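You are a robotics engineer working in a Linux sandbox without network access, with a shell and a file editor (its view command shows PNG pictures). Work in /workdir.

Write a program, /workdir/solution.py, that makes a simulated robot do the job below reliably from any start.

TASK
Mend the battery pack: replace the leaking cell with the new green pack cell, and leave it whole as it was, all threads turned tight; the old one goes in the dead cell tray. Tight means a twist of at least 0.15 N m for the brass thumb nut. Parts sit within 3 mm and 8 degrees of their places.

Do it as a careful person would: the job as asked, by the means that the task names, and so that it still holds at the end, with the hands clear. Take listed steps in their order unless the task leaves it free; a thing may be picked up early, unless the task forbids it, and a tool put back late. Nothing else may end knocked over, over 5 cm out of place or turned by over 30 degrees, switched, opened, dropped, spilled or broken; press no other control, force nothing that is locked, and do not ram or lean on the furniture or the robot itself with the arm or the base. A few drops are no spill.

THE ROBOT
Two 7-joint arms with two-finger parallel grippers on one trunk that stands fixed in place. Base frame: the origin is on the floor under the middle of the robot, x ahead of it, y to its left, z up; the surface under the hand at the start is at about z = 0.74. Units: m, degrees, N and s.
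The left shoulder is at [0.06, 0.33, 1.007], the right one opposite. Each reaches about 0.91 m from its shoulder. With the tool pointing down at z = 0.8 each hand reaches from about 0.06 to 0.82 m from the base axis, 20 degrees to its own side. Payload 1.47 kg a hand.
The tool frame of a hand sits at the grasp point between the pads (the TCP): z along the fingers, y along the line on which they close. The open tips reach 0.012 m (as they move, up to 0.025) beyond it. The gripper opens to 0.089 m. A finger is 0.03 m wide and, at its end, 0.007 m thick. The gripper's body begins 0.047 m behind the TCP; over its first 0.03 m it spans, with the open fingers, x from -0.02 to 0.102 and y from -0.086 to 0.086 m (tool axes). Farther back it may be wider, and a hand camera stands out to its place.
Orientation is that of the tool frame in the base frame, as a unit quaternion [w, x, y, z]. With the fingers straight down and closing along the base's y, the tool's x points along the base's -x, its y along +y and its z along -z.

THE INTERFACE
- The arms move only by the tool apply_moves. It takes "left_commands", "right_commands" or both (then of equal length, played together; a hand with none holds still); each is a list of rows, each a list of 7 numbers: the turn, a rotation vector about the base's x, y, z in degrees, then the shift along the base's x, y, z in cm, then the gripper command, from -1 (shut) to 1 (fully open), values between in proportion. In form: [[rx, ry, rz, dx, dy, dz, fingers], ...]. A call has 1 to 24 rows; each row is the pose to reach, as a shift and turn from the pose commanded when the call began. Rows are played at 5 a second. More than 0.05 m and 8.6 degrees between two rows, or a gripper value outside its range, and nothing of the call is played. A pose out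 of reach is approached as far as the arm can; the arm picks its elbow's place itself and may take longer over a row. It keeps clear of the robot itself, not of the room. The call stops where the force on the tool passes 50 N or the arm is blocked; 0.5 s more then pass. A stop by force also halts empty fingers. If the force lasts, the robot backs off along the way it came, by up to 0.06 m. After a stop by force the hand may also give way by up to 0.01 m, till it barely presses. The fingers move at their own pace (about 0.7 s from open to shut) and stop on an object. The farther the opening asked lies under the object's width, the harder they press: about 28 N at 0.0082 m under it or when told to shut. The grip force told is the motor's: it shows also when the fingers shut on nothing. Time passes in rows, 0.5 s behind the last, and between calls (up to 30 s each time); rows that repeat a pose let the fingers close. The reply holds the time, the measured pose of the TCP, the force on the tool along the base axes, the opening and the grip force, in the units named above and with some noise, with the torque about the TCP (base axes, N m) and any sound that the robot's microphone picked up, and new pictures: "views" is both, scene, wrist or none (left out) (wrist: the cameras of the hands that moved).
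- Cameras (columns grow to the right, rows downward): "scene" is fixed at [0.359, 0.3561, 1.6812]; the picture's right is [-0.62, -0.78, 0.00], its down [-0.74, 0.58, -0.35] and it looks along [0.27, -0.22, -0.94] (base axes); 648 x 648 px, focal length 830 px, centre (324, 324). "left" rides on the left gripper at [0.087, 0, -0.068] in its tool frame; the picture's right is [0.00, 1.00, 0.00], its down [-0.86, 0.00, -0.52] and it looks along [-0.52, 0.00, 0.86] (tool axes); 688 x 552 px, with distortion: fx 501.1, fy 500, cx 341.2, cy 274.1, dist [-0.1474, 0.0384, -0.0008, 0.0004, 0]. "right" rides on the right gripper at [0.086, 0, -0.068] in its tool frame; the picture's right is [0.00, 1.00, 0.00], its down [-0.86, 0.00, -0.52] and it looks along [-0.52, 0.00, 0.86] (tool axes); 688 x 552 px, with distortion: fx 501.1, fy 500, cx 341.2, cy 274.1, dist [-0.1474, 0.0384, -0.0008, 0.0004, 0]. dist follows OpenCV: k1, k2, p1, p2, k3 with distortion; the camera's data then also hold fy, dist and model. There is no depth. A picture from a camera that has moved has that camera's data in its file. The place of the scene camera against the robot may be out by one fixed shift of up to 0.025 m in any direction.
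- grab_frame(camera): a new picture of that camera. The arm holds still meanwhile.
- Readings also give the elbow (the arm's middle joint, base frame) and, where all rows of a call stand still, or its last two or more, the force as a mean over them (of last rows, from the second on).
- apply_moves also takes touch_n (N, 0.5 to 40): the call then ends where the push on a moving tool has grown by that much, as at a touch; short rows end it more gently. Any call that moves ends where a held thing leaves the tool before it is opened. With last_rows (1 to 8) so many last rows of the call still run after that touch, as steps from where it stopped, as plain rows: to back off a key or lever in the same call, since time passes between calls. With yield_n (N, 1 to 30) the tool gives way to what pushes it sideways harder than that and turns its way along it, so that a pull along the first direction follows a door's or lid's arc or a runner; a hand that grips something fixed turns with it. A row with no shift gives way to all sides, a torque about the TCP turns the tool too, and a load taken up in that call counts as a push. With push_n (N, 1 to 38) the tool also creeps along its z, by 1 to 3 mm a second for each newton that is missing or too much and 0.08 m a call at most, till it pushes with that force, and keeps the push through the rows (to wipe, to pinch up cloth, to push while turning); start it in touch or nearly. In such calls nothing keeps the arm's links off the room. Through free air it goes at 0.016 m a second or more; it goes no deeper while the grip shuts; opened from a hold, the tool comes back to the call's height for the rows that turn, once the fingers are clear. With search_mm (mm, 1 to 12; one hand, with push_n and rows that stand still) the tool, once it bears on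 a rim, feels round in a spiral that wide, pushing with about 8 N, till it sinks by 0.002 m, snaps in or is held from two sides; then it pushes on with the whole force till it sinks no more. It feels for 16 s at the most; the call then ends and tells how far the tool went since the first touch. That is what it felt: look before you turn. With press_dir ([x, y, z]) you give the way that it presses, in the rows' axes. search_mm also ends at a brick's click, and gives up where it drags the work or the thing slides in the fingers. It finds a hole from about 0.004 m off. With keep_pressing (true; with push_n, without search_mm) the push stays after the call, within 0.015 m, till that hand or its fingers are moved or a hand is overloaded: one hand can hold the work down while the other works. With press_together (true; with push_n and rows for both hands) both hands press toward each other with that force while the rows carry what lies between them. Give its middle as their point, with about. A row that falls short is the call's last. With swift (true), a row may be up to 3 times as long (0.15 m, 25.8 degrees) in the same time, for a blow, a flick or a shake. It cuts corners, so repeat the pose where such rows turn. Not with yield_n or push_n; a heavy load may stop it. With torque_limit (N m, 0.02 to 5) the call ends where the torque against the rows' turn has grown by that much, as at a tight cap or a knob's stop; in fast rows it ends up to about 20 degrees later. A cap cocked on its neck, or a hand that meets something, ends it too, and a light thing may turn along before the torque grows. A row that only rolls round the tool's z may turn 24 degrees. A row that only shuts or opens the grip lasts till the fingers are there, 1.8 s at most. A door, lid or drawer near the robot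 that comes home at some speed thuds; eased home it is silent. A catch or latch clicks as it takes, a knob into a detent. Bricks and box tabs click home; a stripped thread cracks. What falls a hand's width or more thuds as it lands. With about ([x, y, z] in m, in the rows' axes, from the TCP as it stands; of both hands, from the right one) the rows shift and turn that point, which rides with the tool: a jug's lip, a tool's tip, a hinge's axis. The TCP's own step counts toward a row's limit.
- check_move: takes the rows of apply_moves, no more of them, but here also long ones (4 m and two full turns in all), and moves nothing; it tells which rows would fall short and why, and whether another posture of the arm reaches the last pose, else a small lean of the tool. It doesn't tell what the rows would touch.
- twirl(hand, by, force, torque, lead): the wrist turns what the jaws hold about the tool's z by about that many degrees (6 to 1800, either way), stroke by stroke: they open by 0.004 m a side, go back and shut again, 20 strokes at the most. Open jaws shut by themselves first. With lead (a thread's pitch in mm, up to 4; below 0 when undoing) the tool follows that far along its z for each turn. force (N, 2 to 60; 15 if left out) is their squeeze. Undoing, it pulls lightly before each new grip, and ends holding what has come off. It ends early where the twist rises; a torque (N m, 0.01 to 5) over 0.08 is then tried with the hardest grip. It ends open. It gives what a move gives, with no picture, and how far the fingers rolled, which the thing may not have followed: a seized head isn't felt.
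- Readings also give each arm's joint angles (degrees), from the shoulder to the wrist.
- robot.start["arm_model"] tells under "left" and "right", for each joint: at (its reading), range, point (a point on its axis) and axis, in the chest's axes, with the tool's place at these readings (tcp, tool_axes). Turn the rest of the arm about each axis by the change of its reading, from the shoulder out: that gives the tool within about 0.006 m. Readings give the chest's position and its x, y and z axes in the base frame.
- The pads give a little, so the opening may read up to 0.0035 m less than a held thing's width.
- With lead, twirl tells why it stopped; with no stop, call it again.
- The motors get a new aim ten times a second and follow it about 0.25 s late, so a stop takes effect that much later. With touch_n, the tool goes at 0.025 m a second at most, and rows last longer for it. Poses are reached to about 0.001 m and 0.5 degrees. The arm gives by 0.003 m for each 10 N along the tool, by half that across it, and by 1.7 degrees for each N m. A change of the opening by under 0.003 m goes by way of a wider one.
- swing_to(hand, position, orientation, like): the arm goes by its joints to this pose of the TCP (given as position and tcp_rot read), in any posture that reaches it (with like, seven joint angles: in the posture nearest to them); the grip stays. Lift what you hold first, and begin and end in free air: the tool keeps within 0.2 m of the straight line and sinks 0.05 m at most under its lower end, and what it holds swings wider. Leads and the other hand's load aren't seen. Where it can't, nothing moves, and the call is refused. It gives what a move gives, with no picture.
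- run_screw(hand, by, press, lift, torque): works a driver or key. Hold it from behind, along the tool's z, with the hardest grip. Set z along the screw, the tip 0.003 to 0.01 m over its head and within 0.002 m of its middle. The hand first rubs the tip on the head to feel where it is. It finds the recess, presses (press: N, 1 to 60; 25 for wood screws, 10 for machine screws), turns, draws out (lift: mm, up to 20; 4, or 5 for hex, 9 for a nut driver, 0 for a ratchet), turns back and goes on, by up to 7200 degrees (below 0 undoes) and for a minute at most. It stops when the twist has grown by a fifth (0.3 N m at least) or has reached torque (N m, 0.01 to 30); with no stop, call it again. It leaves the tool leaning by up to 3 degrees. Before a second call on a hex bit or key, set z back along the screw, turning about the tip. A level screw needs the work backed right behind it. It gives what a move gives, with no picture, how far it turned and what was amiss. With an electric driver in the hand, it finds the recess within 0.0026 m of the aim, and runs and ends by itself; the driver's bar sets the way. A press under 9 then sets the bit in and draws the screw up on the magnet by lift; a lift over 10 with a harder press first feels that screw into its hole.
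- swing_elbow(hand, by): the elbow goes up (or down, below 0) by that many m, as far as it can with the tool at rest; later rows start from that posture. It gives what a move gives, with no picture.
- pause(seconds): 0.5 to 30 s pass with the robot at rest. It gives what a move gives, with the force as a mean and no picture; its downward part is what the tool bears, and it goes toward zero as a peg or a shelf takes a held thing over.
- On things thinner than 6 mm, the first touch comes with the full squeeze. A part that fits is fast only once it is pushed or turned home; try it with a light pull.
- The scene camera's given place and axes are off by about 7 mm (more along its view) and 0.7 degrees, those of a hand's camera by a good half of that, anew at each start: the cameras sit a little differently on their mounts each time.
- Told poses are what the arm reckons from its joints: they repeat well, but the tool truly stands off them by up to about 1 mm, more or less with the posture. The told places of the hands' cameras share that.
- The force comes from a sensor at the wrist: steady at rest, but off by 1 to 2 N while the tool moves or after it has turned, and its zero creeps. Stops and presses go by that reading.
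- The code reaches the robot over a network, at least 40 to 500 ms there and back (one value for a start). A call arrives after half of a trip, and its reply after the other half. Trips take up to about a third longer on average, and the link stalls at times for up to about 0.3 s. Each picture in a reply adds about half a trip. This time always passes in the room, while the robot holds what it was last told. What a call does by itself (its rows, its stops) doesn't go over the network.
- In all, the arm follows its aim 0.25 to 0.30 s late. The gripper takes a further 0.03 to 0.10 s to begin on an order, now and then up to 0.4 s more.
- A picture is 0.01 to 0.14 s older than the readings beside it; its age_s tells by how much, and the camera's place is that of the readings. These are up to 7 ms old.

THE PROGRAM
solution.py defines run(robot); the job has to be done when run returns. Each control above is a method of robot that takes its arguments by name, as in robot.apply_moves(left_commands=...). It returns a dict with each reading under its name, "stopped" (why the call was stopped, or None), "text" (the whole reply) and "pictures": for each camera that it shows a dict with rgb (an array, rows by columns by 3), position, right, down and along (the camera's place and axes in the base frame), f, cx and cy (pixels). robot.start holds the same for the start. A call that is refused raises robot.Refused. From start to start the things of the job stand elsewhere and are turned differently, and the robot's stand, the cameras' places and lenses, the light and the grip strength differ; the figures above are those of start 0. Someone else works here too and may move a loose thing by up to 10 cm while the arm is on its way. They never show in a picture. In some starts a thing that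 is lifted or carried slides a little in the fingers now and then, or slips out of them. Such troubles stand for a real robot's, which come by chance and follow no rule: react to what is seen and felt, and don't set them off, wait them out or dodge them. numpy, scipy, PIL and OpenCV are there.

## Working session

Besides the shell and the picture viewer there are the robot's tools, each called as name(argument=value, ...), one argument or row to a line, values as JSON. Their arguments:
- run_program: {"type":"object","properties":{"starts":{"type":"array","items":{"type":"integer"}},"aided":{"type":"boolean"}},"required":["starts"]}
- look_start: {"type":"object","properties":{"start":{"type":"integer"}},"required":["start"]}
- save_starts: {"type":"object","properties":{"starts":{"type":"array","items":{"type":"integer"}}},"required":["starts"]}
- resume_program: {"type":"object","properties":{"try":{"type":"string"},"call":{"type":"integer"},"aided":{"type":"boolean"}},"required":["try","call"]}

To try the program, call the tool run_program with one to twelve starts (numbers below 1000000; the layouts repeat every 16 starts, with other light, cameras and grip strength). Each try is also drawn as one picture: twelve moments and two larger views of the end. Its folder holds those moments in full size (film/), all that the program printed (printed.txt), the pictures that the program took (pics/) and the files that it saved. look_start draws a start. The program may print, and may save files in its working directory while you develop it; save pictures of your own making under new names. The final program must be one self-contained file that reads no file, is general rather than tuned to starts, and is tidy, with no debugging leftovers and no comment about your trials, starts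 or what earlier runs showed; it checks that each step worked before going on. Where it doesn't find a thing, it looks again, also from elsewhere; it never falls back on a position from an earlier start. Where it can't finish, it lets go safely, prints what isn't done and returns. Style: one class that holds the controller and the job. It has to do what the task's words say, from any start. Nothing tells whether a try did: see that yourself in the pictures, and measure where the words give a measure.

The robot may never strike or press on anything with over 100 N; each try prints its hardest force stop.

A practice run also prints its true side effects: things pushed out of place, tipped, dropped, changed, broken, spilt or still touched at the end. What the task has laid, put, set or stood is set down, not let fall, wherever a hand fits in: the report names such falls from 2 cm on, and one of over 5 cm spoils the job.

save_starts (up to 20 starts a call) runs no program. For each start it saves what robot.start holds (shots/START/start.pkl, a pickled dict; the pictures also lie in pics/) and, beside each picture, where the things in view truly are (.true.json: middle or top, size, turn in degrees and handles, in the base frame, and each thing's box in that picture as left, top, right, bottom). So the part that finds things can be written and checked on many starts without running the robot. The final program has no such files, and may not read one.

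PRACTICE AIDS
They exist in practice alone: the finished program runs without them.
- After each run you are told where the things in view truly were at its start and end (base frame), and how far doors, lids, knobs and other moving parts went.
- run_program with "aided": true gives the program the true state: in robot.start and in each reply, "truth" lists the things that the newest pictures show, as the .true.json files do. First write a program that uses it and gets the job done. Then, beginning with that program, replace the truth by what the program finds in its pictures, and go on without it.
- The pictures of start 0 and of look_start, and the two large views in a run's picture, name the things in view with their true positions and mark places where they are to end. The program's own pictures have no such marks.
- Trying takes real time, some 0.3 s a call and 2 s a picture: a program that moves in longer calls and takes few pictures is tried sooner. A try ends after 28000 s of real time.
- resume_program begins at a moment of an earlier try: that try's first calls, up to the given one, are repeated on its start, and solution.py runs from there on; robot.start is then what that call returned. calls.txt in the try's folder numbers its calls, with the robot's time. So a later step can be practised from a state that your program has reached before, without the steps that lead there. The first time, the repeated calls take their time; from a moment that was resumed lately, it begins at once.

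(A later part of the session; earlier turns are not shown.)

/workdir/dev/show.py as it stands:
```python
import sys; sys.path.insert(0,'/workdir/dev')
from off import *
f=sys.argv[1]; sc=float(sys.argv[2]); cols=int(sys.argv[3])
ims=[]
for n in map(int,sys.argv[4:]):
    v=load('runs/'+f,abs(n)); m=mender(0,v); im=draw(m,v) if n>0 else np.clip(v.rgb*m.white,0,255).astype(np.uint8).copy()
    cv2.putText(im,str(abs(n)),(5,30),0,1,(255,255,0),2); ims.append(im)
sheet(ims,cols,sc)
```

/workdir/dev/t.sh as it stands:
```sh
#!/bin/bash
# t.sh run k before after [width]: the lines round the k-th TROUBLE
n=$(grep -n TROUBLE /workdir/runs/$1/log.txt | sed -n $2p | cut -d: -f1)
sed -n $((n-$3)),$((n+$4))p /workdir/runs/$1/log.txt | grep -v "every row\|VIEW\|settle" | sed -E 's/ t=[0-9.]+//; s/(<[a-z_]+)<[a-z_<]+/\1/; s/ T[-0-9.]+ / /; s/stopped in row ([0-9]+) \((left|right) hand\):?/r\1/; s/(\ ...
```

run_program(
  starts=[16,18,20,21,22,30,24,28,29,31,34,37],
  aided=true,
)

```text
start 16: the program ran to its end; ended at 1542 s after 776 calls; force stops 0; side effects: none; picture: runs/029_start16/film.png
truly, at the start (base frame, m): battery pack base middle [0.539, 0.198, 0.776], turned -110.0 degrees; battery pack cover middle [0.539, 0.198, 0.789], turned -110.0 degrees; green pack cell middle [0.57, 0.024, 0.749], turned -68.0 degrees; brass thumb nut middle [0.56, 0.258, 0.809], turned -110.0 degrees; brass thumb nut middle [0.517, 0.138, 0.809], turned -110.0 degrees; dead cell tray top [0.656, 0.395, 0.744], turned 90.0 degrees; battery box switch middle [0.686, -0.119, 0.827], turned to -12.0 degrees (shut -12.0, open 12.0); yellow banana lead middle [0.458, -0.12, 0.742]; yellow rig plug middle [0.569, -0.094, 0.745], turned 90.0 degrees; yellow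 rig plug middle [0.569, -0.146, 0.745], turned 90.0 degrees; black banana lead middle [0.466, -0.23, 0.742]; black rig plug middle [0.577, -0.204, 0.745], turned 90.0 degrees; battery box middle [0.716, -0.12, 0.782], turned -90.0 degrees; dead cell tray middle [0.656, 0.395, 0.752], turned -90.0 degrees; black rig plug middle [0.577, -0.256, 0.745], turned 90.0 degrees; spare cell holder middle [0.666, 0.27, 0.749], turned -90.0 degrees
truly, at the end (base frame, m): battery pack base middle [0.54, 0.202, 0.776], turned -113.0 degrees; battery pack cover middle [0.541, 0.203, 0.789], turned -114.0 degrees; brass thumb nut middle [0.565, 0.261, 0.809], turned -3.0 degrees; brass thumb nut middle [0.515, 0.143, 0.809], turned 14.0 degrees; leaking cell middle [0.657, 0.381, 0.753], turned 90.0 degrees; spare cell holder middle [0.666, 0.27, 0.749], turned -90.0 degrees; dead cell tray middle [0.656, 0.395, 0.752], turned -90.0 degrees; battery pack leaflet middle [0.871, 0.185, 0.873], turned -81.0 degrees; black banana lead middle [0.466, -0.23, 0.742]; red rig plug middle [0.573, -0.315, 0.745], turned 90.0 degrees; black rig plug middle [0.577, -0.204, 0.745], turned 90.0 degrees; yellow banana lead middle [0.458, -0.12, 0.742]; converter middle [0.716, -0.408, 0.787], turned -90.0 degrees; yellow rig plug middle [0.569, -0.094, 0.745], turned 90.0 degrees; yellow rig plug middle [0.569, -0.146, 0.745], turned 90.0 degrees; battery box switch middle [0.686, -0.119, 0.827], turned to -12.0 degrees (shut -12.0, open 12.0)
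truly, parts that move: battery box switch turns from -12 (shut) to 12 (open) degrees: -12 at the start, -12 to -12 on the way, -12 at the end
Trying to tighten the thumb nut: the thumb nut is not where it was
The pack is mended.

start 18: the program ran to its end; ended at 972 s after 445 calls; force stops 0; side effects: none; picture: runs/029_start18/film.png
truly, at the start (base frame, m): battery pack base middle [0.459, 0.239, 0.776], turned -100.0 degrees; battery pack cover middle [0.459, 0.239, 0.789], turned -100.0 degrees; green pack cell middle [0.581, 0.16, 0.749], turned -85.0 degrees; brass thumb nut middle [0.471, 0.302, 0.809], turned -100.0 degrees; brass thumb nut middle [0.448, 0.176, 0.809], turned -100.0 degrees; dead cell tray top [0.606, 0.445, 0.744], turned 90.0 degrees; battery box switch middle [0.636, -0.069, 0.827], turned to -12.0 degrees (shut -12.0, open 12.0); yellow rig plug middle [0.519, -0.044, 0.745], turned 90.0 degrees; yellow banana lead middle [0.408, -0.07, 0.742]; yellow rig plug middle [0.519, -0.096, 0.745], turned 90.0 degrees; battery box middle [0.666, -0.07, 0.782], turned -90.0 degrees; black rig plug middle [0.527, -0.154, 0.745], turned 90.0 degrees; black banana lead middle [0.416, -0.18, 0.742]; black rig plug middle [0.527, -0.206, 0.745], turned 90.0 degrees; ammeter middle [0.666, -0.202, 0.802], turned -90.0 degrees; red rig plug middle [0.523, -0.265, 0.745], turned 90.0 degrees
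truly, at the end (base frame, m): battery pack base middle [0.459, 0.236, 0.776], turned -99.0 degrees; battery pack cover middle [0.459, 0.236, 0.789], turned -99.0 degrees; green pack cell middle [0.581, 0.16, 0.749], turned -85.0 degrees; brass thumb nut middle [0.339, 0.272, 0.747], turned 165.0 degrees; dead cell tray top [0.606, 0.445, 0.744], turned 90.0 degrees; black banana lead middle [0.416, -0.18, 0.742]; converter middle [0.666, -0.358, 0.787], turned -90.0 degrees; spare cell holder middle [0.616, 0.32, 0.749], turned -90.0 degrees; dead cell tray middle [0.606, 0.445, 0.752], turned -90.0 degrees; black rig plug middle [0.527, -0.154, 0.745], turned 90.0 degrees; load box middle [0.666, -0.518, 0.789], turned -90.0 degrees; yellow rig plug middle [0.519, -0.096, 0.745], turned 90.0 degrees; battery box switch middle [0.636, -0.069, 0.827], turned to -12.0 degrees (shut -12.0, open 12.0); yellow banana lead middle [0.408, -0.07, 0.742]
truly, parts that move: battery box switch turns from -12 (shut) to 12 (open) degrees: -12 at the start, -12 to -12 on the way, -12 at the end
Trying to take off the thumb nut: the thumb nut slipped out of the fingers
Trying to take off the thumb nut: the thumb nut is nowhere to be seen
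Trying to take off the thumb nut: the thumb nut is nowhere to be seen
Trying to take off the thumb nut: the thumb nut is nowhere to be seen
Trying to take off the thumb nut: the thumb nut is nowhere to be seen
Trying to take off the thumb nut: the thumb nut is nowhere to be seen
Trying to take off the thumb nut: the thumb nut is nowhere to be seen
Trying to take off the thumb nut: the thumb nut is nowhere to be seen
Not done: take off the thumb nut, take off the cover, take off the board, take off the clamp bar, take off the clamp bar, find the leaking cell, put the leaking cell in the tray, fit the new cell, fit the clamp bar, fit the clamp bar, fit the board, fit the cover, tighten the thumb nut, tighten the thumb nut, tighten the thumb nut, push the pack back, draw the hands back

start 20: the program ran to its end; ended at 1711 s after 832 calls; force stops 0; side effects: none; picture: runs/029_start20/film.png
truly, at the start (base frame, m): battery pack base middle [0.437, 0.313, 0.776], turned -91.0 degrees; battery pack cover middle [0.437, 0.313, 0.789], turned -91.0 degrees; green pack cell middle [0.613, 0.268, 0.749], turned 105.0 degrees; brass thumb nut middle [0.439, 0.377, 0.809], turned -91.0 degrees; brass thumb nut middle [0.436, 0.249, 0.809], turned -91.0 degrees; dead cell tray top [0.606, 0.495, 0.744], turned 90.0 degrees; yellow banana lead middle [0.408, -0.02, 0.742]; yellow rig plug middle [0.519, 0.006, 0.745], turned 90.0 degrees; battery box switch middle [0.636, -0.019, 0.827], turned to -12.0 degrees (shut -12.0, open 12.0); yellow rig plug middle [0.519, -0.046, 0.745], turned 90.0 degrees; black banana lead middle [0.416, -0.13, 0.742]; black rig plug middle [0.527, -0.104, 0.745], turned 90.0 degrees; dead cell tray middle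 [0.606, 0.495, 0.752], turned -90.0 degrees; battery box middle [0.666, -0.02, 0.782], turned -90.0 degrees; black rig plug middle [0.527, -0.156, 0.745], turned 90.0 degrees; spare cell holder middle [0.616, 0.37, 0.749], turned -90.0 degrees
truly, at the end (base frame, m): battery pack base middle [0.439, 0.314, 0.776], turned -91.0 degrees; battery pack cover middle [0.44, 0.312, 0.789], turned -91.0 degrees; brass thumb nut middle [0.441, 0.378, 0.809], turned 14.0 degrees; brass thumb nut middle [0.438, 0.25, 0.809], turned 26.0 degrees; leaking cell middle [0.607, 0.48, 0.753], turned 90.0 degrees; dead cell tray top [0.606, 0.495, 0.744], turned 90.0 degrees; spare cell holder middle [0.616, 0.37, 0.749], turned -90.0 degrees; dead cell tray middle [0.606, 0.495, 0.752], turned -90.0 degrees; yellow rig plug middle [0.519, 0.006, 0.745], turned 90.0 degrees; converter middle [0.666, -0.308, 0.787], turned -90.0 degrees; load box middle [0.666, -0.468, 0.789], turned -90.0 degrees; yellow banana lead middle [0.408, -0.02, 0.742]; black banana lead middle [0.416, -0.13, 0.742]; battery box switch middle [0.636, -0.019, 0.827], turned to -12.0 degrees (shut -12.0, open 12.0); battery pack leaflet middle [0.836, 0.289, 0.873], turned -91.0 degrees; yellow rig plug middle [0.519, -0.046, 0.745], turned 90.0 degrees
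truly, parts that move: battery box switch turns from -12 (shut) to 12 (open) degrees: -12 at the start, -12 to -12 on the way, -12 at the end
Trying to take off the board: the right hand fell short of its goal
Trying to take off the board: the right hand fell short of its goal
Trying to take off the clamp bar: the right hand fell short of its goal
Trying to take off the clamp bar: the right hand fell short of its goal
The pack is mended.

start 21: the program ran to its end; ended at 1670 s after 825 calls; force stops 0; side effects: none; picture: runs/029_start21/film.png
truly, at the start (base frame, m): battery pack base middle [0.537, 0.157, 0.776], turned -71.0 degrees; battery pack cover middle [0.537, 0.157, 0.789], turned -71.0 degrees; green pack cell middle [0.735, 0.218, 0.752], turned -68.0 degrees; brass thumb nut middle [0.516, 0.217, 0.809], turned -71.0 degrees; brass thumb nut middle [0.557, 0.096, 0.809], turned -71.0 degrees; dead cell tray top [0.706, 0.445, 0.744], turned 90.0 degrees; yellow banana lead middle [0.508, -0.07, 0.742]; black banana lead middle [0.516, -0.18, 0.742]; yellow rig plug middle [0.619, -0.044, 0.745], turned 90.0 degrees; yellow rig plug middle [0.619, -0.096, 0.745], turned 90.0 degrees; black rig plug middle [0.627, -0.154, 0.745], turned 90.0 degrees; dead cell tray middle [0.706, 0.445, 0.752], turned -90.0 degrees; battery box switch middle [0.736, -0.069, 0.827], turned to -12.0 degrees (shut -12.0, open 12.0); black rig plug middle [0.627, -0.206, 0.745], turned 90.0 degrees
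truly, at the end (base frame, m): battery pack base middle [0.533, 0.16, 0.776], turned -75.0 degrees; battery pack cover middle [0.534, 0.16, 0.789], turned -76.0 degrees; brass thumb nut middle [0.517, 0.222, 0.809], turned 52.0 degrees; brass thumb nut middle [0.55, 0.098, 0.809], turned 37.0 degrees; leaking cell middle [0.705, 0.445, 0.753], turned 90.0 degrees; dead cell tray top [0.706, 0.445, 0.744], turned 90.0 degrees; spare cell holder middle [0.686, 0.214, 0.749], turned -113.0 degrees; yellow rig plug middle [0.619, -0.044, 0.745], turned 90.0 degrees; dead cell tray middle [0.706, 0.445, 0.752], turned -90.0 degrees; yellow banana lead middle [0.508, -0.07, 0.742]; black banana lead middle [0.516, -0.18, 0.742]; battery box switch middle [0.736, -0.069, 0.827], turned to -12.0 degrees (shut -12.0, open 12.0); red rig plug middle [0.623, -0.265, 0.745], turned 90.0 degrees; yellow rig plug middle [0.619, -0.096, 0.745], turned 90.0 degrees; black rig plug middle [0.627, -0.206, 0.745], turned 90.0 degrees; battery box middle [0.766, -0.07, 0.782], turned -90.0 degrees
truly, parts that move: battery box switch turns from -12 (shut) to 12 (open) degrees: -12 at the start, -12 to -12 on the way, -12 at the end
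Trying to take off the thumb nut: the thumb nut slipped out of the fingers
Trying to put the leaking cell in the tray: the leaking cell slipped out of the fingers
The pack is mended.

start 22: the program ran to its end; ended at 1626 s after 829 calls; force stops 0; side effects: none; picture: runs/029_start22/film.png
truly, at the start (base frame, m): battery pack base middle [0.446, 0.224, 0.776], turned -126.0 degrees; battery pack cover middle [0.446, 0.224, 0.789], turned -126.0 degrees; green pack cell middle [0.425, 0.392, 0.749], turned 170.0 degrees; brass thumb nut middle [0.483, 0.276, 0.809], turned -126.0 degrees; brass thumb nut middle [0.408, 0.172, 0.809], turned -126.0 degrees; dead cell tray top [0.506, 0.545, 0.744], turned 90.0 degrees; battery box switch middle [0.536, 0.031, 0.827], turned to -12.0 degrees (shut -12.0, open 12.0); yellow rig plug middle [0.419, 0.056, 0.745], turned 90.0 degrees; yellow rig plug middle [0.419, 0.004, 0.745], turned 90.0 degrees; battery box middle [0.566, 0.03, 0.782], turned -90.0 degrees; yellow banana lead middle [0.308, 0.03, 0.742]; dead cell tray middle [0.506, 0.545, 0.752], turned -90.0 degrees; black rig plug middle [0.427, -0.054, 0.745], turned 90.0 degrees; ammeter middle [0.566, -0.102, 0.802], turned -90.0 degrees; black banana lead middle [0.316, -0.08, 0.742]; black rig plug middle [0.427, -0.106, 0.745], turned 90.0 degrees
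truly, at the end (base frame, m): battery pack base middle [0.441, 0.227, 0.776], turned -129.0 degrees; battery pack cover middle [0.442, 0.226, 0.789], turned 51.0 degrees; brass thumb nut middle [0.481, 0.276, 0.809], turned -27.0 degrees; brass thumb nut middle [0.401, 0.177, 0.809], turned 2.0 degrees; leaking cell middle [0.506, 0.529, 0.753], turned 90.0 degrees; dead cell tray top [0.506, 0.545, 0.744], turned 90.0 degrees; spare cell holder middle [0.516, 0.42, 0.749], turned -90.0 degrees; battery box switch middle [0.536, 0.031, 0.827], turned to -12.0 degrees (shut -12.0, open 12.0); battery pack leaflet middle [0.759, 0.269, 0.873], turned -87.0 degrees; yellow rig plug middle [0.419, 0.056, 0.745], turned 90.0 degrees; battery box middle [0.566, 0.03, 0.782], turned -90.0 degrees; load box middle [0.566, -0.418, 0.789], turned -90.0 degrees; converter middle [0.566, -0.258, 0.787], turned -90.0 degrees; dead cell tray middle [0.506, 0.545, 0.752], turned -90.0 degrees; yellow rig plug middle [0.419, 0.004, 0.745], turned 90.0 degrees; yellow banana lead middle [0.308, 0.03, 0.742]
truly, parts that move: battery box switch turns from -12 (shut) to 12 (open) degrees: -12 at the start, -12 to -12 on the way, -12 at the end
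Trying to take off the thumb nut: the thumb nut slipped out of the fingers
Trying to take off the cover: the cover slipped out of the fingers
Trying to fit the new cell: the new cell is not where it was
The pack is mended.

start 30: the program ran to its end; ended at 2016 s after 968 calls; force stops 0; side effects: none; picture: runs/029_start30/film.png
truly, at the start (base frame, m): battery pack base middle [0.423, 0.2, 0.776], turned -132.0 degrees; battery pack cover middle [0.423, 0.2, 0.789], turned -132.0 degrees; green pack cell middle [0.689, 0.297, 0.749], turned -114.0 degrees; brass thumb nut middle [0.466, 0.248, 0.809], turned -132.0 degrees; brass thumb nut middle [0.38, 0.153, 0.809], turned -132.0 degrees; dead cell tray top [0.606, 0.445, 0.744], turned 90.0 degrees; battery box switch middle [0.636, -0.069, 0.827], turned to -12.0 degrees (shut -12.0, open 12.0); yellow rig plug middle [0.519, -0.044, 0.745], turned 90.0 degrees; yellow banana lead middle [0.408, -0.07, 0.742]; yellow rig plug middle [0.519, -0.096, 0.745], turned 90.0 degrees; battery box middle [0.666, -0.07, 0.782], turned -90.0 degrees; black rig plug middle [0.527, -0.154, 0.745], turned 90.0 degrees; black banana lead middle [0.416, -0.18, 0.742]; black rig plug middle [0.527, -0.206, 0.745], turned 90.0 degrees; ammeter middle [0.666, -0.202, 0.802], turned -90.0 degrees; spare cell holder middle [0.616, 0.32, 0.749], turned -90.0 degrees
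truly, at the end (base frame, m): battery pack base middle [0.423, 0.2, 0.776], turned -132.0 degrees; battery pack cover middle [0.424, 0.2, 0.789], turned -132.0 degrees; brass thumb nut middle [0.466, 0.247, 0.809], turned -24.0 degrees; brass thumb nut middle [0.38, 0.152, 0.809], turned -90.0 degrees; leaking cell middle [0.604, 0.428, 0.753], turned 90.0 degrees; dead cell tray top [0.606, 0.445, 0.744], turned 90.0 degrees; yellow rig plug middle [0.519, -0.044, 0.745], turned 90.0 degrees; yellow banana lead middle [0.408, -0.07, 0.742]; dead cell tray middle [0.606, 0.445, 0.752], turned -90.0 degrees; battery box switch middle [0.636, -0.069, 0.827], turned to -12.0 degrees (shut -12.0, open 12.0); black banana lead middle [0.416, -0.18, 0.742]; black rig plug middle [0.527, -0.206, 0.745], turned 90.0 degrees; yellow rig plug middle [0.519, -0.096, 0.745], turned 90.0 degrees; converter middle [0.666, -0.358, 0.787], turned -90.0 degrees; ammeter middle [0.666, -0.202, 0.802], turned -90.0 degrees; black rig plug middle [0.527, -0.154, 0.745], turned 90.0 degrees
truly, parts that move: battery box switch turns from -12 (shut) to 12 (open) degrees: -12 at the start, -12 to -12 on the way, -12 at the end
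Trying to fit the cover: the cover is not where it was
Trying to tighten the thumb nut: the thumb nut slipped out of the fingers
Trying to tighten the thumb nut: the thumb nut slipped out of the fingers
The pack is mended.

start 24: the program ran to its end; ended at 1746 s after 830 calls; force stops 0; side effects: none; picture: runs/029_start24/film.png
truly, at the start (base frame, m): battery pack base middle [0.632, 0.18, 0.776], turned -61.0 degrees; battery pack cover middle [0.632, 0.18, 0.789], turned -61.0 degrees; green pack cell middle [0.363, 0.14, 0.749], turned -64.0 degrees; brass thumb nut middle [0.602, 0.236, 0.809], turned -61.0 degrees; brass thumb nut middle [0.663, 0.124, 0.809], turned -61.0 degrees; dead cell tray top [0.606, 0.495, 0.744], turned 90.0 degrees; battery box switch middle [0.636, -0.019, 0.827], turned to -12.0 degrees (shut -12.0, open 12.0); yellow rig plug middle [0.519, 0.006, 0.745], turned 90.0 degrees; yellow banana lead middle [0.408, -0.02, 0.742]; yellow rig plug middle [0.519, -0.046, 0.745], turned 90.0 degrees; black rig plug middle [0.527, -0.104, 0.745], turned 90.0 degrees; battery box middle [0.666, -0.02, 0.782], turned -90.0 degrees; black banana lead middle [0.416, -0.13, 0.742]; black rig plug middle [0.527, -0.156, 0.745], turned 90.0 degrees; ammeter middle [0.666, -0.152, 0.802], turned -90.0 degrees; red rig plug middle [0.523, -0.215, 0.745], turned 90.0 degrees
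truly, at the end (base frame, m): battery pack base middle [0.632, 0.185, 0.776], turned -62.0 degrees; battery pack cover middle [0.632, 0.184, 0.789], turned -62.0 degrees; brass thumb nut middle [0.601, 0.241, 0.809], turned 27.0 degrees; brass thumb nut middle [0.662, 0.129, 0.809], turned -3.0 degrees; leaking cell middle [0.602, 0.48, 0.753], turned 90.0 degrees; dead cell tray top [0.606, 0.495, 0.744], turned 90.0 degrees; spare cell holder middle [0.616, 0.37, 0.749], turned -90.0 degrees; battery pack leaflet middle [0.856, 0.257, 0.873], turned -88.0 degrees; battery box switch middle [0.636, -0.019, 0.827], turned to -12.0 degrees (shut -12.0, open 12.0); battery box middle [0.666, -0.02, 0.782], turned -90.0 degrees; yellow rig plug middle [0.519, 0.006, 0.745], turned 90.0 degrees; dead cell tray middle [0.606, 0.495, 0.752], turned -90.0 degrees; yellow rig plug middle [0.519, -0.046, 0.745], turned 90.0 degrees; converter middle [0.666, -0.308, 0.787], turned -90.0 degrees; yellow banana lead middle [0.408, -0.02, 0.742]; load box middle [0.666, -0.468, 0.789], turned -90.0 degrees
truly, parts that move: battery box switch turns from -12 (shut) to 12 (open) degrees: -12 at the start, -12 to -12 on the way, -12 at the end
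Trying to take off the cover: the cover slipped out of the fingers
Trying to fit the new cell: the new cell slipped out of the fingers
The pack is mended.

start 28: the program ran to its end; ended at 1725 s after 784 calls; force stops 0; side effects: none; picture: runs/029_start28/film.png
truly, at the start (base frame, m): battery pack base middle [0.556, 0.08, 0.776], turned -103.0 degrees; battery pack cover middle [0.556, 0.08, 0.789], turned -103.0 degrees; green pack cell middle [0.499, 0.313, 0.749], turned 48.0 degrees; brass thumb nut middle [0.571, 0.142, 0.809], turned -103.0 degrees; brass thumb nut middle [0.541, 0.018, 0.809], turned -103.0 degrees; dead cell tray top [0.656, 0.445, 0.744], turned 90.0 degrees; spare cell holder middle [0.666, 0.32, 0.749], turned -90.0 degrees; dead cell tray middle [0.656, 0.445, 0.752], turned -90.0 degrees; yellow banana lead middle [0.458, -0.07, 0.742]; black banana lead middle [0.466, -0.18, 0.742]; yellow rig plug middle [0.569, -0.044, 0.745], turned 90.0 degrees; yellow rig plug middle [0.569, -0.096, 0.745], turned 90.0 degrees; battery box switch middle [0.686, -0.069, 0.827], turned to -12.0 degrees (shut -12.0, open 12.0); black rig plug middle [0.577, -0.154, 0.745], turned 90.0 degrees; battery pack leaflet middle [0.83, 0.244, 0.873], turned -86.0 degrees; black rig plug middle [0.577, -0.206, 0.745], turned 90.0 degrees
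truly, at the end (base frame, m): battery pack base middle [0.55, 0.074, 0.776], turned -104.0 degrees; battery pack cover middle [0.551, 0.073, 0.789], turned -103.0 degrees; brass thumb nut middle [0.565, 0.136, 0.809], turned -6.0 degrees; brass thumb nut middle [0.535, 0.012, 0.809], turned -3.0 degrees; leaking cell middle [0.653, 0.429, 0.753], turned 90.0 degrees; dead cell tray top [0.656, 0.445, 0.744], turned 90.0 degrees; battery box switch middle [0.686, -0.069, 0.827], turned to -12.0 degrees (shut -12.0, open 12.0); yellow rig plug middle [0.569, -0.044, 0.745], turned 90.0 degrees; spare cell holder middle [0.666, 0.32, 0.749], turned -90.0 degrees; battery box middle [0.716, -0.07, 0.782], turned -90.0 degrees; yellow rig plug middle [0.569, -0.096, 0.745], turned 90.0 degrees; yellow banana lead middle [0.458, -0.07, 0.742]; battery pack leaflet middle [0.83, 0.244, 0.873], turned -86.0 degrees; black rig plug middle [0.577, -0.154, 0.745], turned 90.0 degrees; red rig plug middle [0.573, -0.265, 0.745], turned 90.0 degrees; black banana lead middle [0.466, -0.18, 0.742]
truly, parts that move: battery box switch turns from -12 (shut) to 12 (open) degrees: -12 at the start, -12 to -12 on the way, -12 at the end
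The pack is mended.

start 29: the program ran to its end; ended at 1694 s after 818 calls; force stops 0; side effects: none; picture: runs/029_start29/film.png
truly, at the start (base frame, m): battery pack base middle [0.498, 0.053, 0.776], turned -112.0 degrees; battery pack cover middle [0.498, 0.053, 0.789], turned -112.0 degrees; green pack cell middle [0.656, 0.099, 0.749], turned -98.0 degrees; brass thumb nut middle [0.523, 0.112, 0.809], turned -112.0 degrees; brass thumb nut middle [0.474, -0.006, 0.809], turned -112.0 degrees; dead cell tray top [0.656, 0.395, 0.744], turned 90.0 degrees; yellow banana lead middle [0.458, -0.12, 0.742]; black banana lead middle [0.466, -0.23, 0.742]; yellow rig plug middle [0.569, -0.094, 0.745], turned 90.0 degrees; yellow rig plug middle [0.569, -0.146, 0.745], turned 90.0 degrees; battery box switch middle [0.686, -0.119, 0.827], turned to -12.0 degrees (shut -12.0, open 12.0); black rig plug middle [0.577, -0.204, 0.745], turned 90.0 degrees; black rig plug middle [0.577, -0.256, 0.745], turned 90.0 degrees; spare cell holder middle [0.666, 0.27, 0.749], turned -90.0 degrees; battery box middle [0.716, -0.12, 0.782], turned -90.0 degrees; red rig plug middle [0.573, -0.315, 0.745], turned 90.0 degrees
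truly, at the end (base frame, m): battery pack base middle [0.491, 0.055, 0.776], turned -111.0 degrees; battery pack cover middle [0.492, 0.055, 0.789], turned -111.0 degrees; brass thumb nut middle [0.514, 0.115, 0.809], turned 19.0 degrees; brass thumb nut middle [0.468, -0.004, 0.809], turned -26.0 degrees; leaking cell middle [0.656, 0.382, 0.753], turned 90.0 degrees; dead cell tray top [0.656, 0.395, 0.744], turned 90.0 degrees; yellow rig plug middle [0.569, -0.094, 0.745], turned 90.0 degrees; spare cell holder middle [0.666, 0.27, 0.749], turned -90.0 degrees; battery box switch middle [0.686, -0.119, 0.827], turned to -12.0 degrees (shut -12.0, open 12.0); yellow banana lead middle [0.458, -0.12, 0.742]; yellow rig plug middle [0.569, -0.146, 0.745], turned 90.0 degrees; black banana lead middle [0.466, -0.23, 0.742]; battery box middle [0.716, -0.12, 0.782], turned -90.0 degrees; red rig plug middle [0.573, -0.315, 0.745], turned 90.0 degrees; black rig plug middle [0.577, -0.256, 0.745], turned 90.0 degrees; battery pack leaflet middle [0.857, 0.207, 0.873], turned -83.0 degrees
truly, parts that move: battery box switch turns from -12 (shut) to 12 (open) degrees: -12 at the start, -12 to -12 on the way, -12 at the end
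Trying to take off the thumb nut: the thumb nut slipped out of the fingers
Trying to take off the clamp bar: the clamp bar slipped out of the fingers
The pack is mended.

start 31: the program ran to its end; ended at 1755 s after 852 calls; force stops 0; side effects: none; picture: runs/029_start31/film.png
truly, at the start (base frame, m): battery pack base middle [0.515, 0.077, 0.776], turned -130.0 degrees; battery pack cover middle [0.515, 0.077, 0.789], turned -130.0 degrees; green pack cell middle [0.631, 0.222, 0.749], turned 1.0 degrees; brass thumb nut middle [0.556, 0.126, 0.809], turned -130.0 degrees; brass thumb nut middle [0.474, 0.028, 0.809], turned -130.0 degrees; dead cell tray top [0.556, 0.395, 0.744], turned 90.0 degrees; battery box switch middle [0.586, -0.119, 0.827], turned to -12.0 degrees (shut -12.0, open 12.0); yellow banana lead middle [0.358, -0.12, 0.742]; yellow rig plug middle [0.469, -0.094, 0.745], turned 90.0 degrees; yellow rig plug middle [0.469, -0.146, 0.745], turned 90.0 degrees; black banana lead middle [0.366, -0.23, 0.742]; black rig plug middle [0.477, -0.204, 0.745], turned 90.0 degrees; battery box middle [0.616, -0.12, 0.782], turned -90.0 degrees; black rig plug middle [0.477, -0.256, 0.745], turned 90.0 degrees; ammeter middle [0.616, -0.252, 0.802], turned -90.0 degrees; red rig plug middle [0.473, -0.315, 0.745], turned 90.0 degrees
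truly, at the end (base frame, m): battery pack base middle [0.506, 0.076, 0.776], turned -130.0 degrees; battery pack cover middle [0.507, 0.076, 0.789], turned -130.0 degrees; brass thumb nut middle [0.547, 0.125, 0.809], turned -32.0 degrees; brass thumb nut middle [0.465, 0.027, 0.809], turned -20.0 degrees; leaking cell middle [0.552, 0.382, 0.753], turned 90.0 degrees; dead cell tray top [0.556, 0.395, 0.744], turned 90.0 degrees; battery box switch middle [0.586, -0.119, 0.827], turned to -12.0 degrees (shut -12.0, open 12.0); battery pack leaflet middle [0.811, 0.163, 0.873], turned -91.0 degrees; battery box middle [0.616, -0.12, 0.782], turned -90.0 degrees; yellow rig plug middle [0.469, -0.094, 0.745], turned 90.0 degrees; red rig plug middle [0.473, -0.315, 0.745], turned 90.0 degrees; dead cell tray middle [0.556, 0.395, 0.752], turned -90.0 degrees; black rig plug middle [0.477, -0.256, 0.745], turned 90.0 degrees; converter middle [0.616, -0.408, 0.787], turned -90.0 degrees; ammeter middle [0.616, -0.252, 0.802], turned -90.0 degrees; yellow rig plug middle [0.469, -0.146, 0.745], turned 90.0 degrees
truly, parts that move: battery box switch turns from -12 (shut) to 12 (open) degrees: -12 at the start, -12 to -12 on the way, -12 at the end
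Trying to fit the clamp bar: the clamp bar slipped out of the fingers
Trying to fit the cover: the cover slipped out of the fingers
The pack is mended.

start 34: the program ran to its end; ended at 1675 s after 881 calls; force stops 0; side effects: none; picture: runs/029_start34/film.png
truly, at the start (base frame, m): battery pack base middle [0.459, 0.239, 0.776], turned -100.0 degrees; battery pack cover middle [0.459, 0.239, 0.789], turned -100.0 degrees; green pack cell middle [0.581, 0.16, 0.749], turned -85.0 degrees; brass thumb nut middle [0.47, 0.302, 0.809], turned -100.0 degrees; brass thumb nut middle [0.448, 0.176, 0.809], turned -100.0 degrees; dead cell tray top [0.606, 0.445, 0.744], turned 90.0 degrees; battery box switch middle [0.636, -0.069, 0.827], turned to -12.0 degrees (shut -12.0, open 12.0); yellow rig plug middle [0.519, -0.044, 0.745], turned 90.0 degrees; yellow banana lead middle [0.408, -0.07, 0.742]; yellow rig plug middle [0.519, -0.096, 0.745], turned 90.0 degrees; battery box middle [0.666, -0.07, 0.782], turned -90.0 degrees; black rig plug middle [0.527, -0.154, 0.745], turned 90.0 degrees; black banana lead middle [0.416, -0.18, 0.742]; spare cell holder middle [0.616, 0.32, 0.749], turned -90.0 degrees; black rig plug middle [0.527, -0.206, 0.745], turned 90.0 degrees; ammeter middle [0.666, -0.202, 0.802], turned -90.0 degrees
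truly, at the end (base frame, m): battery pack base middle [0.46, 0.24, 0.776], turned -100.0 degrees; battery pack cover middle [0.46, 0.242, 0.789], turned -99.0 degrees; brass thumb nut middle [0.523, 0.16, 0.75], turned 50.0 degrees; brass thumb nut middle [0.331, 0.289, 0.747], turned -77.0 degrees; leaking cell middle [0.606, 0.444, 0.753], turned 90.0 degrees; dead cell tray top [0.606, 0.445, 0.744], turned 90.0 degrees; spare cell holder middle [0.616, 0.32, 0.749], turned -90.0 degrees; yellow rig plug middle [0.519, -0.044, 0.745], turned 90.0 degrees; battery box middle [0.666, -0.07, 0.782], turned -90.0 degrees; yellow banana lead middle [0.408, -0.07, 0.742]; battery pack leaflet middle [0.81, 0.281, 0.873], turned -86.0 degrees; red rig plug middle [0.523, -0.265, 0.745], turned 90.0 degrees; dead cell tray middle [0.606, 0.445, 0.752], turned -90.0 degrees; converter middle [0.666, -0.358, 0.787], turned -90.0 degrees; ammeter middle [0.666, -0.202, 0.802], turned -90.0 degrees; load box middle [0.666, -0.518, 0.789], turned -90.0 degrees
truly, parts that move: battery box switch turns from -12 (shut) to 12 (open) degrees: -12 at the start, -12 to -12 on the way, -12 at the end
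Trying to put the leaking cell in the tray: the leaking cell slipped out of the fingers
Trying to tighten the thumb nut: the thumb nut slipped out of the fingers
Trying to tighten the thumb nut: the thumb nut slipped out of the fingers
Trying to tighten the thumb nut: something is in the way of the thumb nut
Trying to tighten the thumb nut: something is in the way of the thumb nut
Trying to tighten the thumb nut: something is in the way of the thumb nut
Trying to tighten the thumb nut: something is in the way of the thumb nut
Trying to tighten the thumb nut: something is in the way of the thumb nut
Trying to tighten the thumb nut: something is in the way of the thumb nut
Not done: tighten the thumb nut, tighten the thumb nut, tighten the thumb nut, push the pack back, draw the hands back

start 37: the program ran to its end; ended at 1761 s after 784 calls; force stops 0; side effects: none; picture: runs/029_start37/film.png
truly, at the start (base frame, m): battery pack base middle [0.537, 0.157, 0.776], turned -71.0 degrees; battery pack cover middle [0.537, 0.157, 0.789], turned -71.0 degrees; green pack cell middle [0.735, 0.218, 0.752], turned -68.0 degrees; brass thumb nut middle [0.516, 0.217, 0.809], turned -71.0 degrees; brass thumb nut middle [0.557, 0.096, 0.809], turned -71.0 degrees; dead cell tray top [0.706, 0.445, 0.744], turned 90.0 degrees; yellow banana lead middle [0.508, -0.07, 0.742]; yellow rig plug middle [0.619, -0.044, 0.745], turned 90.0 degrees; yellow rig plug middle [0.619, -0.096, 0.745], turned 90.0 degrees; black banana lead middle [0.516, -0.18, 0.742]; battery box switch middle [0.736, -0.069, 0.827], turned to -12.0 degrees (shut -12.0, open 12.0); black rig plug middle [0.627, -0.154, 0.745], turned 90.0 degrees; black rig plug middle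 [0.627, -0.206, 0.745], turned 90.0 degrees; battery box middle [0.766, -0.07, 0.782], turned -90.0 degrees; spare cell holder middle [0.686, 0.214, 0.749], turned -113.0 degrees; red rig plug middle [0.623, -0.265, 0.745], turned 90.0 degrees
truly, at the end (base frame, m): battery pack base middle [0.535, 0.155, 0.776], turned -74.0 degrees; battery pack cover middle [0.536, 0.156, 0.789], turned -74.0 degrees; brass thumb nut middle [0.517, 0.217, 0.809], turned 30.0 degrees; brass thumb nut middle [0.553, 0.094, 0.809], turned 2.0 degrees; leaking cell middle [0.704, 0.429, 0.753], turned 90.0 degrees; dead cell tray top [0.706, 0.445, 0.744], turned 90.0 degrees; spare cell holder middle [0.686, 0.214, 0.749], turned -113.0 degrees; yellow rig plug middle [0.619, -0.044, 0.745], turned 90.0 degrees; yellow banana lead middle [0.508, -0.07, 0.742]; dead cell tray middle [0.706, 0.445, 0.752], turned -90.0 degrees; black banana lead middle [0.516, -0.18, 0.742]; battery box switch middle [0.736, -0.069, 0.827], turned to -12.0 degrees (shut -12.0, open 12.0); yellow rig plug middle [0.619, -0.096, 0.745], turned 90.0 degrees; red rig plug middle [0.623, -0.265, 0.745], turned 90.0 degrees; black rig plug middle [0.627, -0.206, 0.745], turned 90.0 degrees; battery box middle [0.766, -0.07, 0.782], turned -90.0 degrees
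truly, parts that move: battery box switch turns from -12 (shut) to 12 (open) degrees: -12 at the start, -12 to -12 on the way, -12 at the end
Trying to take off the board: the board slipped out of the fingers
The pack is mended.
```

```bash
cd /workdir; for r in runs/02[6789]_*; do echo "$(basename $r) inj $(grep -c INJECT $r/log.txt) slips $(grep -c 'slipped' $r/log.txt)"; done | awk '{printf "%s %s/%s; ", $1,$3,$5} END {print ""}'; ls dev; grep -n "TROUBLE\|INJECT" runs/029_start{18,34,22,20}/log.txt | cut -c1-140
```

```text
026_start1 0/0; 026_start11 0/0; 026_start14 0/0; 026_start3 0/0; 026_start6 0/0; 026_start9 0/0; 027_start1 0/0; 027_start10 0/0; 027_start11 0/0; 027_start14 0/0; 027_start3 0/0; 027_start5 0/0; 027_start6 0/0; 027_start9 0/0; 028_start16 0/0; 028_start17 2/2; 028_start18 0/1; 028_start19 2/2; 028_start20 0/0; 028_start21 2/2; 028_start22 2/2; 028_start23 0/0; 028_start25 0/0; 028_start26 2/2; 028_start27 1/3; 028_start30 0/1; 029_start16 0/0; 029_start18 1/1; 029_start20 0/0; 029_start21 2/2; 029_start22 2/2; 029_start24 0/2; 029_start28 0/0; 029_start29 2/2; 029_start30 0/2; 029_start31 2/2; 029_start34 2/3; 029_start37 1/1; 
base.py
core.py
devclass.py
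err.py
f.sh
findtest.py
fk.py
geo1.py
geo2.py
geo3.py
lg.sh
mask1.py
mont.py
nutseat.py
off.py
off2.py
show.py
sub.py
t.sh
tail_all.py
tail_nut.py
tail_survey.py
vis.py
runs/029_start18/log.txt:316:INJECT thumb nut [0.4006 0.1535 0.8390 | 163.8 -0.1 0.1]
runs/029_start18/log.txt:319:TROUBLE the thumb nut slipped out of the fingers
runs/029_start18/log.txt:358:TROUBLE the thumb nut is nowhere to be seen
runs/029_start18/log.txt:397:TROUBLE the thumb nut is nowhere to be seen
runs/029_start18/log.txt:479:TROUBLE the thumb nut is nowhere to be seen
runs/029_start18/log.txt:520:TROUBLE the thumb nut is nowhere to be seen
runs/029_start18/log.txt:560:TROUBLE the thumb nut is nowhere to be seen
runs/029_start18/log.txt:599:TROUBLE the thumb nut is nowhere to be seen
runs/029_start18/log.txt:637:TROUBLE the thumb nut is nowhere to be seen
runs/029_start34/log.txt:571:INJECT leaking cell [0.4621 0.2399 0.8692 | 80.8 -0.0 -0.3]
runs/029_start34/log.txt:574:TROUBLE the leaking cell slipped out of the fingers
runs/029_start34/log.txt:876:INJECT thumb nut [0.3292 0.2410 0.8429 | 44.9 0.0 -0.2]
runs/029_start34/log.txt:879:TROUBLE the thumb nut slipped out of the fingers
runs/029_start34/log.txt:988:TROUBLE the thumb nut slipped out of the fingers
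runs/029_start34/log.txt:1015:TROUBLE something is in the way of the thumb nut
runs/029_start34/log.txt:1040:TROUBLE something is in the way of the thumb nut
runs/029_start34/log.txt:1066:TROUBLE something is in the way of the thumb nut
runs/029_start34/log.txt:1091:TROUBLE something is in the way of the thumb nut
runs/029_start34/log.txt:1161:TROUBLE something is in the way of the thumb nut
runs/029_start34/log.txt:1188:TROUBLE something is in the way of the thumb nut
runs/029_start22/log.txt:306:INJECT thumb nut [0.4059 0.1700 0.8722 | 150.0 0.1 0.0]
runs/029_start22/log.txt:309:TROUBLE the thumb nut slipped out of the fingers
runs/029_start22/log.txt:385:INJECT cover [0.4420 0.2237 0.8673 | -125.5 0.3 -0.2]
runs/029_start22/log.txt:388:TROUBLE the cover slipped out of the fingers
runs/029_start22/log.txt:640:TROUBLE the new cell is not where it was
runs/029_start20/log.txt:396:TROUBLE the right hand fell short of its goal
runs/029_start20/log.txt:409:TROUBLE the right hand fell short of its goal
runs/029_start20/log.txt:477:TROUBLE the right hand fell short of its goal
runs/029_start20/log.txt:492:TROUBLE the right hand fell short of its goal
```

```bash
cd /workdir && dev/t.sh 029_start18 1 16 6 170; python dev/show.py 029_start18 0.55 4 18 19 20 21 22 23 24 25
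```

```text
178 feel<comes_off [4, 3.89] l[0.4495 0.1731 0.8389 | -30.1 0.3 0.2] F[0.0, 0.4, 0.0] w0.0236 sw75 j104,72,-97,131,72,83,123
179 load<comes_off pause[0.5] l[0.4496 0.1731 0.8388 | -30.1 0.3 0.2] F[0.1, 0.3, -0.1] w0.0236 sw75 j104,72,-97,131,72,83,123
180 feel<pick_up [17, 20] l[0.4495 0.1730 0.8595 | -30.1 0.3 0.2] F[0.0, -0.1, -0.5] w0.0236 sw75 j104,71,-100,130,69,85,124
181 load<pick_up pause[0.5] l[0.4495 0.1732 0.8594 | -30.1 0.3 0.2] F[0.0, -0.3, -0.4] w0.0236 sw75 j104,71,-99,130,69,85,124
182 move<pick_up [2] l[0.4494 0.1734 0.8615 | -30.1 0.3 0.2] F[-0.3, 0.0, -0.6] w0.0236 sw75 j104,71,-100,130,69,85,124
   gauge thumb nut v17 [0.0011 -0.0001 -0.0283 | 0.0 -0.9 0.0] d[ 1.4 -0.1 -0.9] sup 0.72 score 26/23
   chose [0.3706 0.1405 0.7688 | 60.0 0.9 0.0] [0.0317 0.0315 0.0315 0.0289]
185 tuck<move swing_elbow['left', 0.0866] l[0.4494 0.1734 0.8612 | -30.1 0.3 0.2] F[0.0, 0.3, -0.4] w0.0236 sw54 j108,52,-95,132,57,69,131
186 move<travel [24] l[0.4008 0.1534 0.8679 | 163.6 0.8 0.1] F[1.0, 1.5, -1.3] w0.0236 sw21 j139,22,-112,143,27,48,-10
187 tuck<move swing_elbow['left', -0.0260] l[0.4014 0.1533 0.8675 | 163.8 0.8 0.1] F[1.0, 1.2, -1.0] w0.0236 sw33 j130,33,-104,141,40,54,-19
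188 tuck<move swing_elbow['left', -0.0216] l[0.4013 0.1533 0.8674 | 163.8 0.8 0.1] F[1.0, 1.2, -1.4] w0.0236 sw40 j127,38,-103,141,45,58,-23
INJECT thumb nut [0.4006 0.1535 0.8390 | 163.8 -0.1 0.1]
189 move<travel [7] l[0.3867 0.1471 0.8689 | 115.3 1.0 0.1] F[0.8, 1.0, -1.1] w0.0275 sw30 j137,30,-110,144,37,53,-64 HEARD thud
190 move<travel [3] l[0.3866 0.1472 0.8688 | 115.4 0.9 0.1] F[0.7, 1.1, -0.8] w0.0 sw30 j137,30,-110,144,37,53,-64 HEARD thud
TROUBLE the thumb nut slipped out of the fingers
191 fingers<recover [2] l[0.3866 0.1472 0.8688 | 115.4 0.9 0.1] F[0.8, 0.9, -0.8] w0.004 sw30 j137,30,-110,144,37,53,-64
192 move<recover [6] l[0.3864 0.1473 0.9109 | 115.4 1.0 0.1] F[0.8, 0.7, -0.9] w0.004 sw34 j140,34,-117,140,36,62,-64
193 fingers<search [2] l[0.3864 0.1473 0.9109 | 115.4 0.9 0.1] F[0.7, 0.8, -1.1] w0.0596 sw34 j140,34,-117,140,36,62,-64
194 move<travel [3] l[0.3967 0.1308 0.9403 | 120.0 -0.1 -0.4] F[0.7, 1.2, -1.1] w0.0596 sw36 j138,35,-115,134,34,67,-57
196 tuck<move swing_elbow['left', 0.0212] l[0.3966 0.1310 0.9399 | 120.0 -0.1 -0.2] F[0.6, 0.8, -0.7] w0.0596 sw27 j145,28,-120,134,27,63,-51
```

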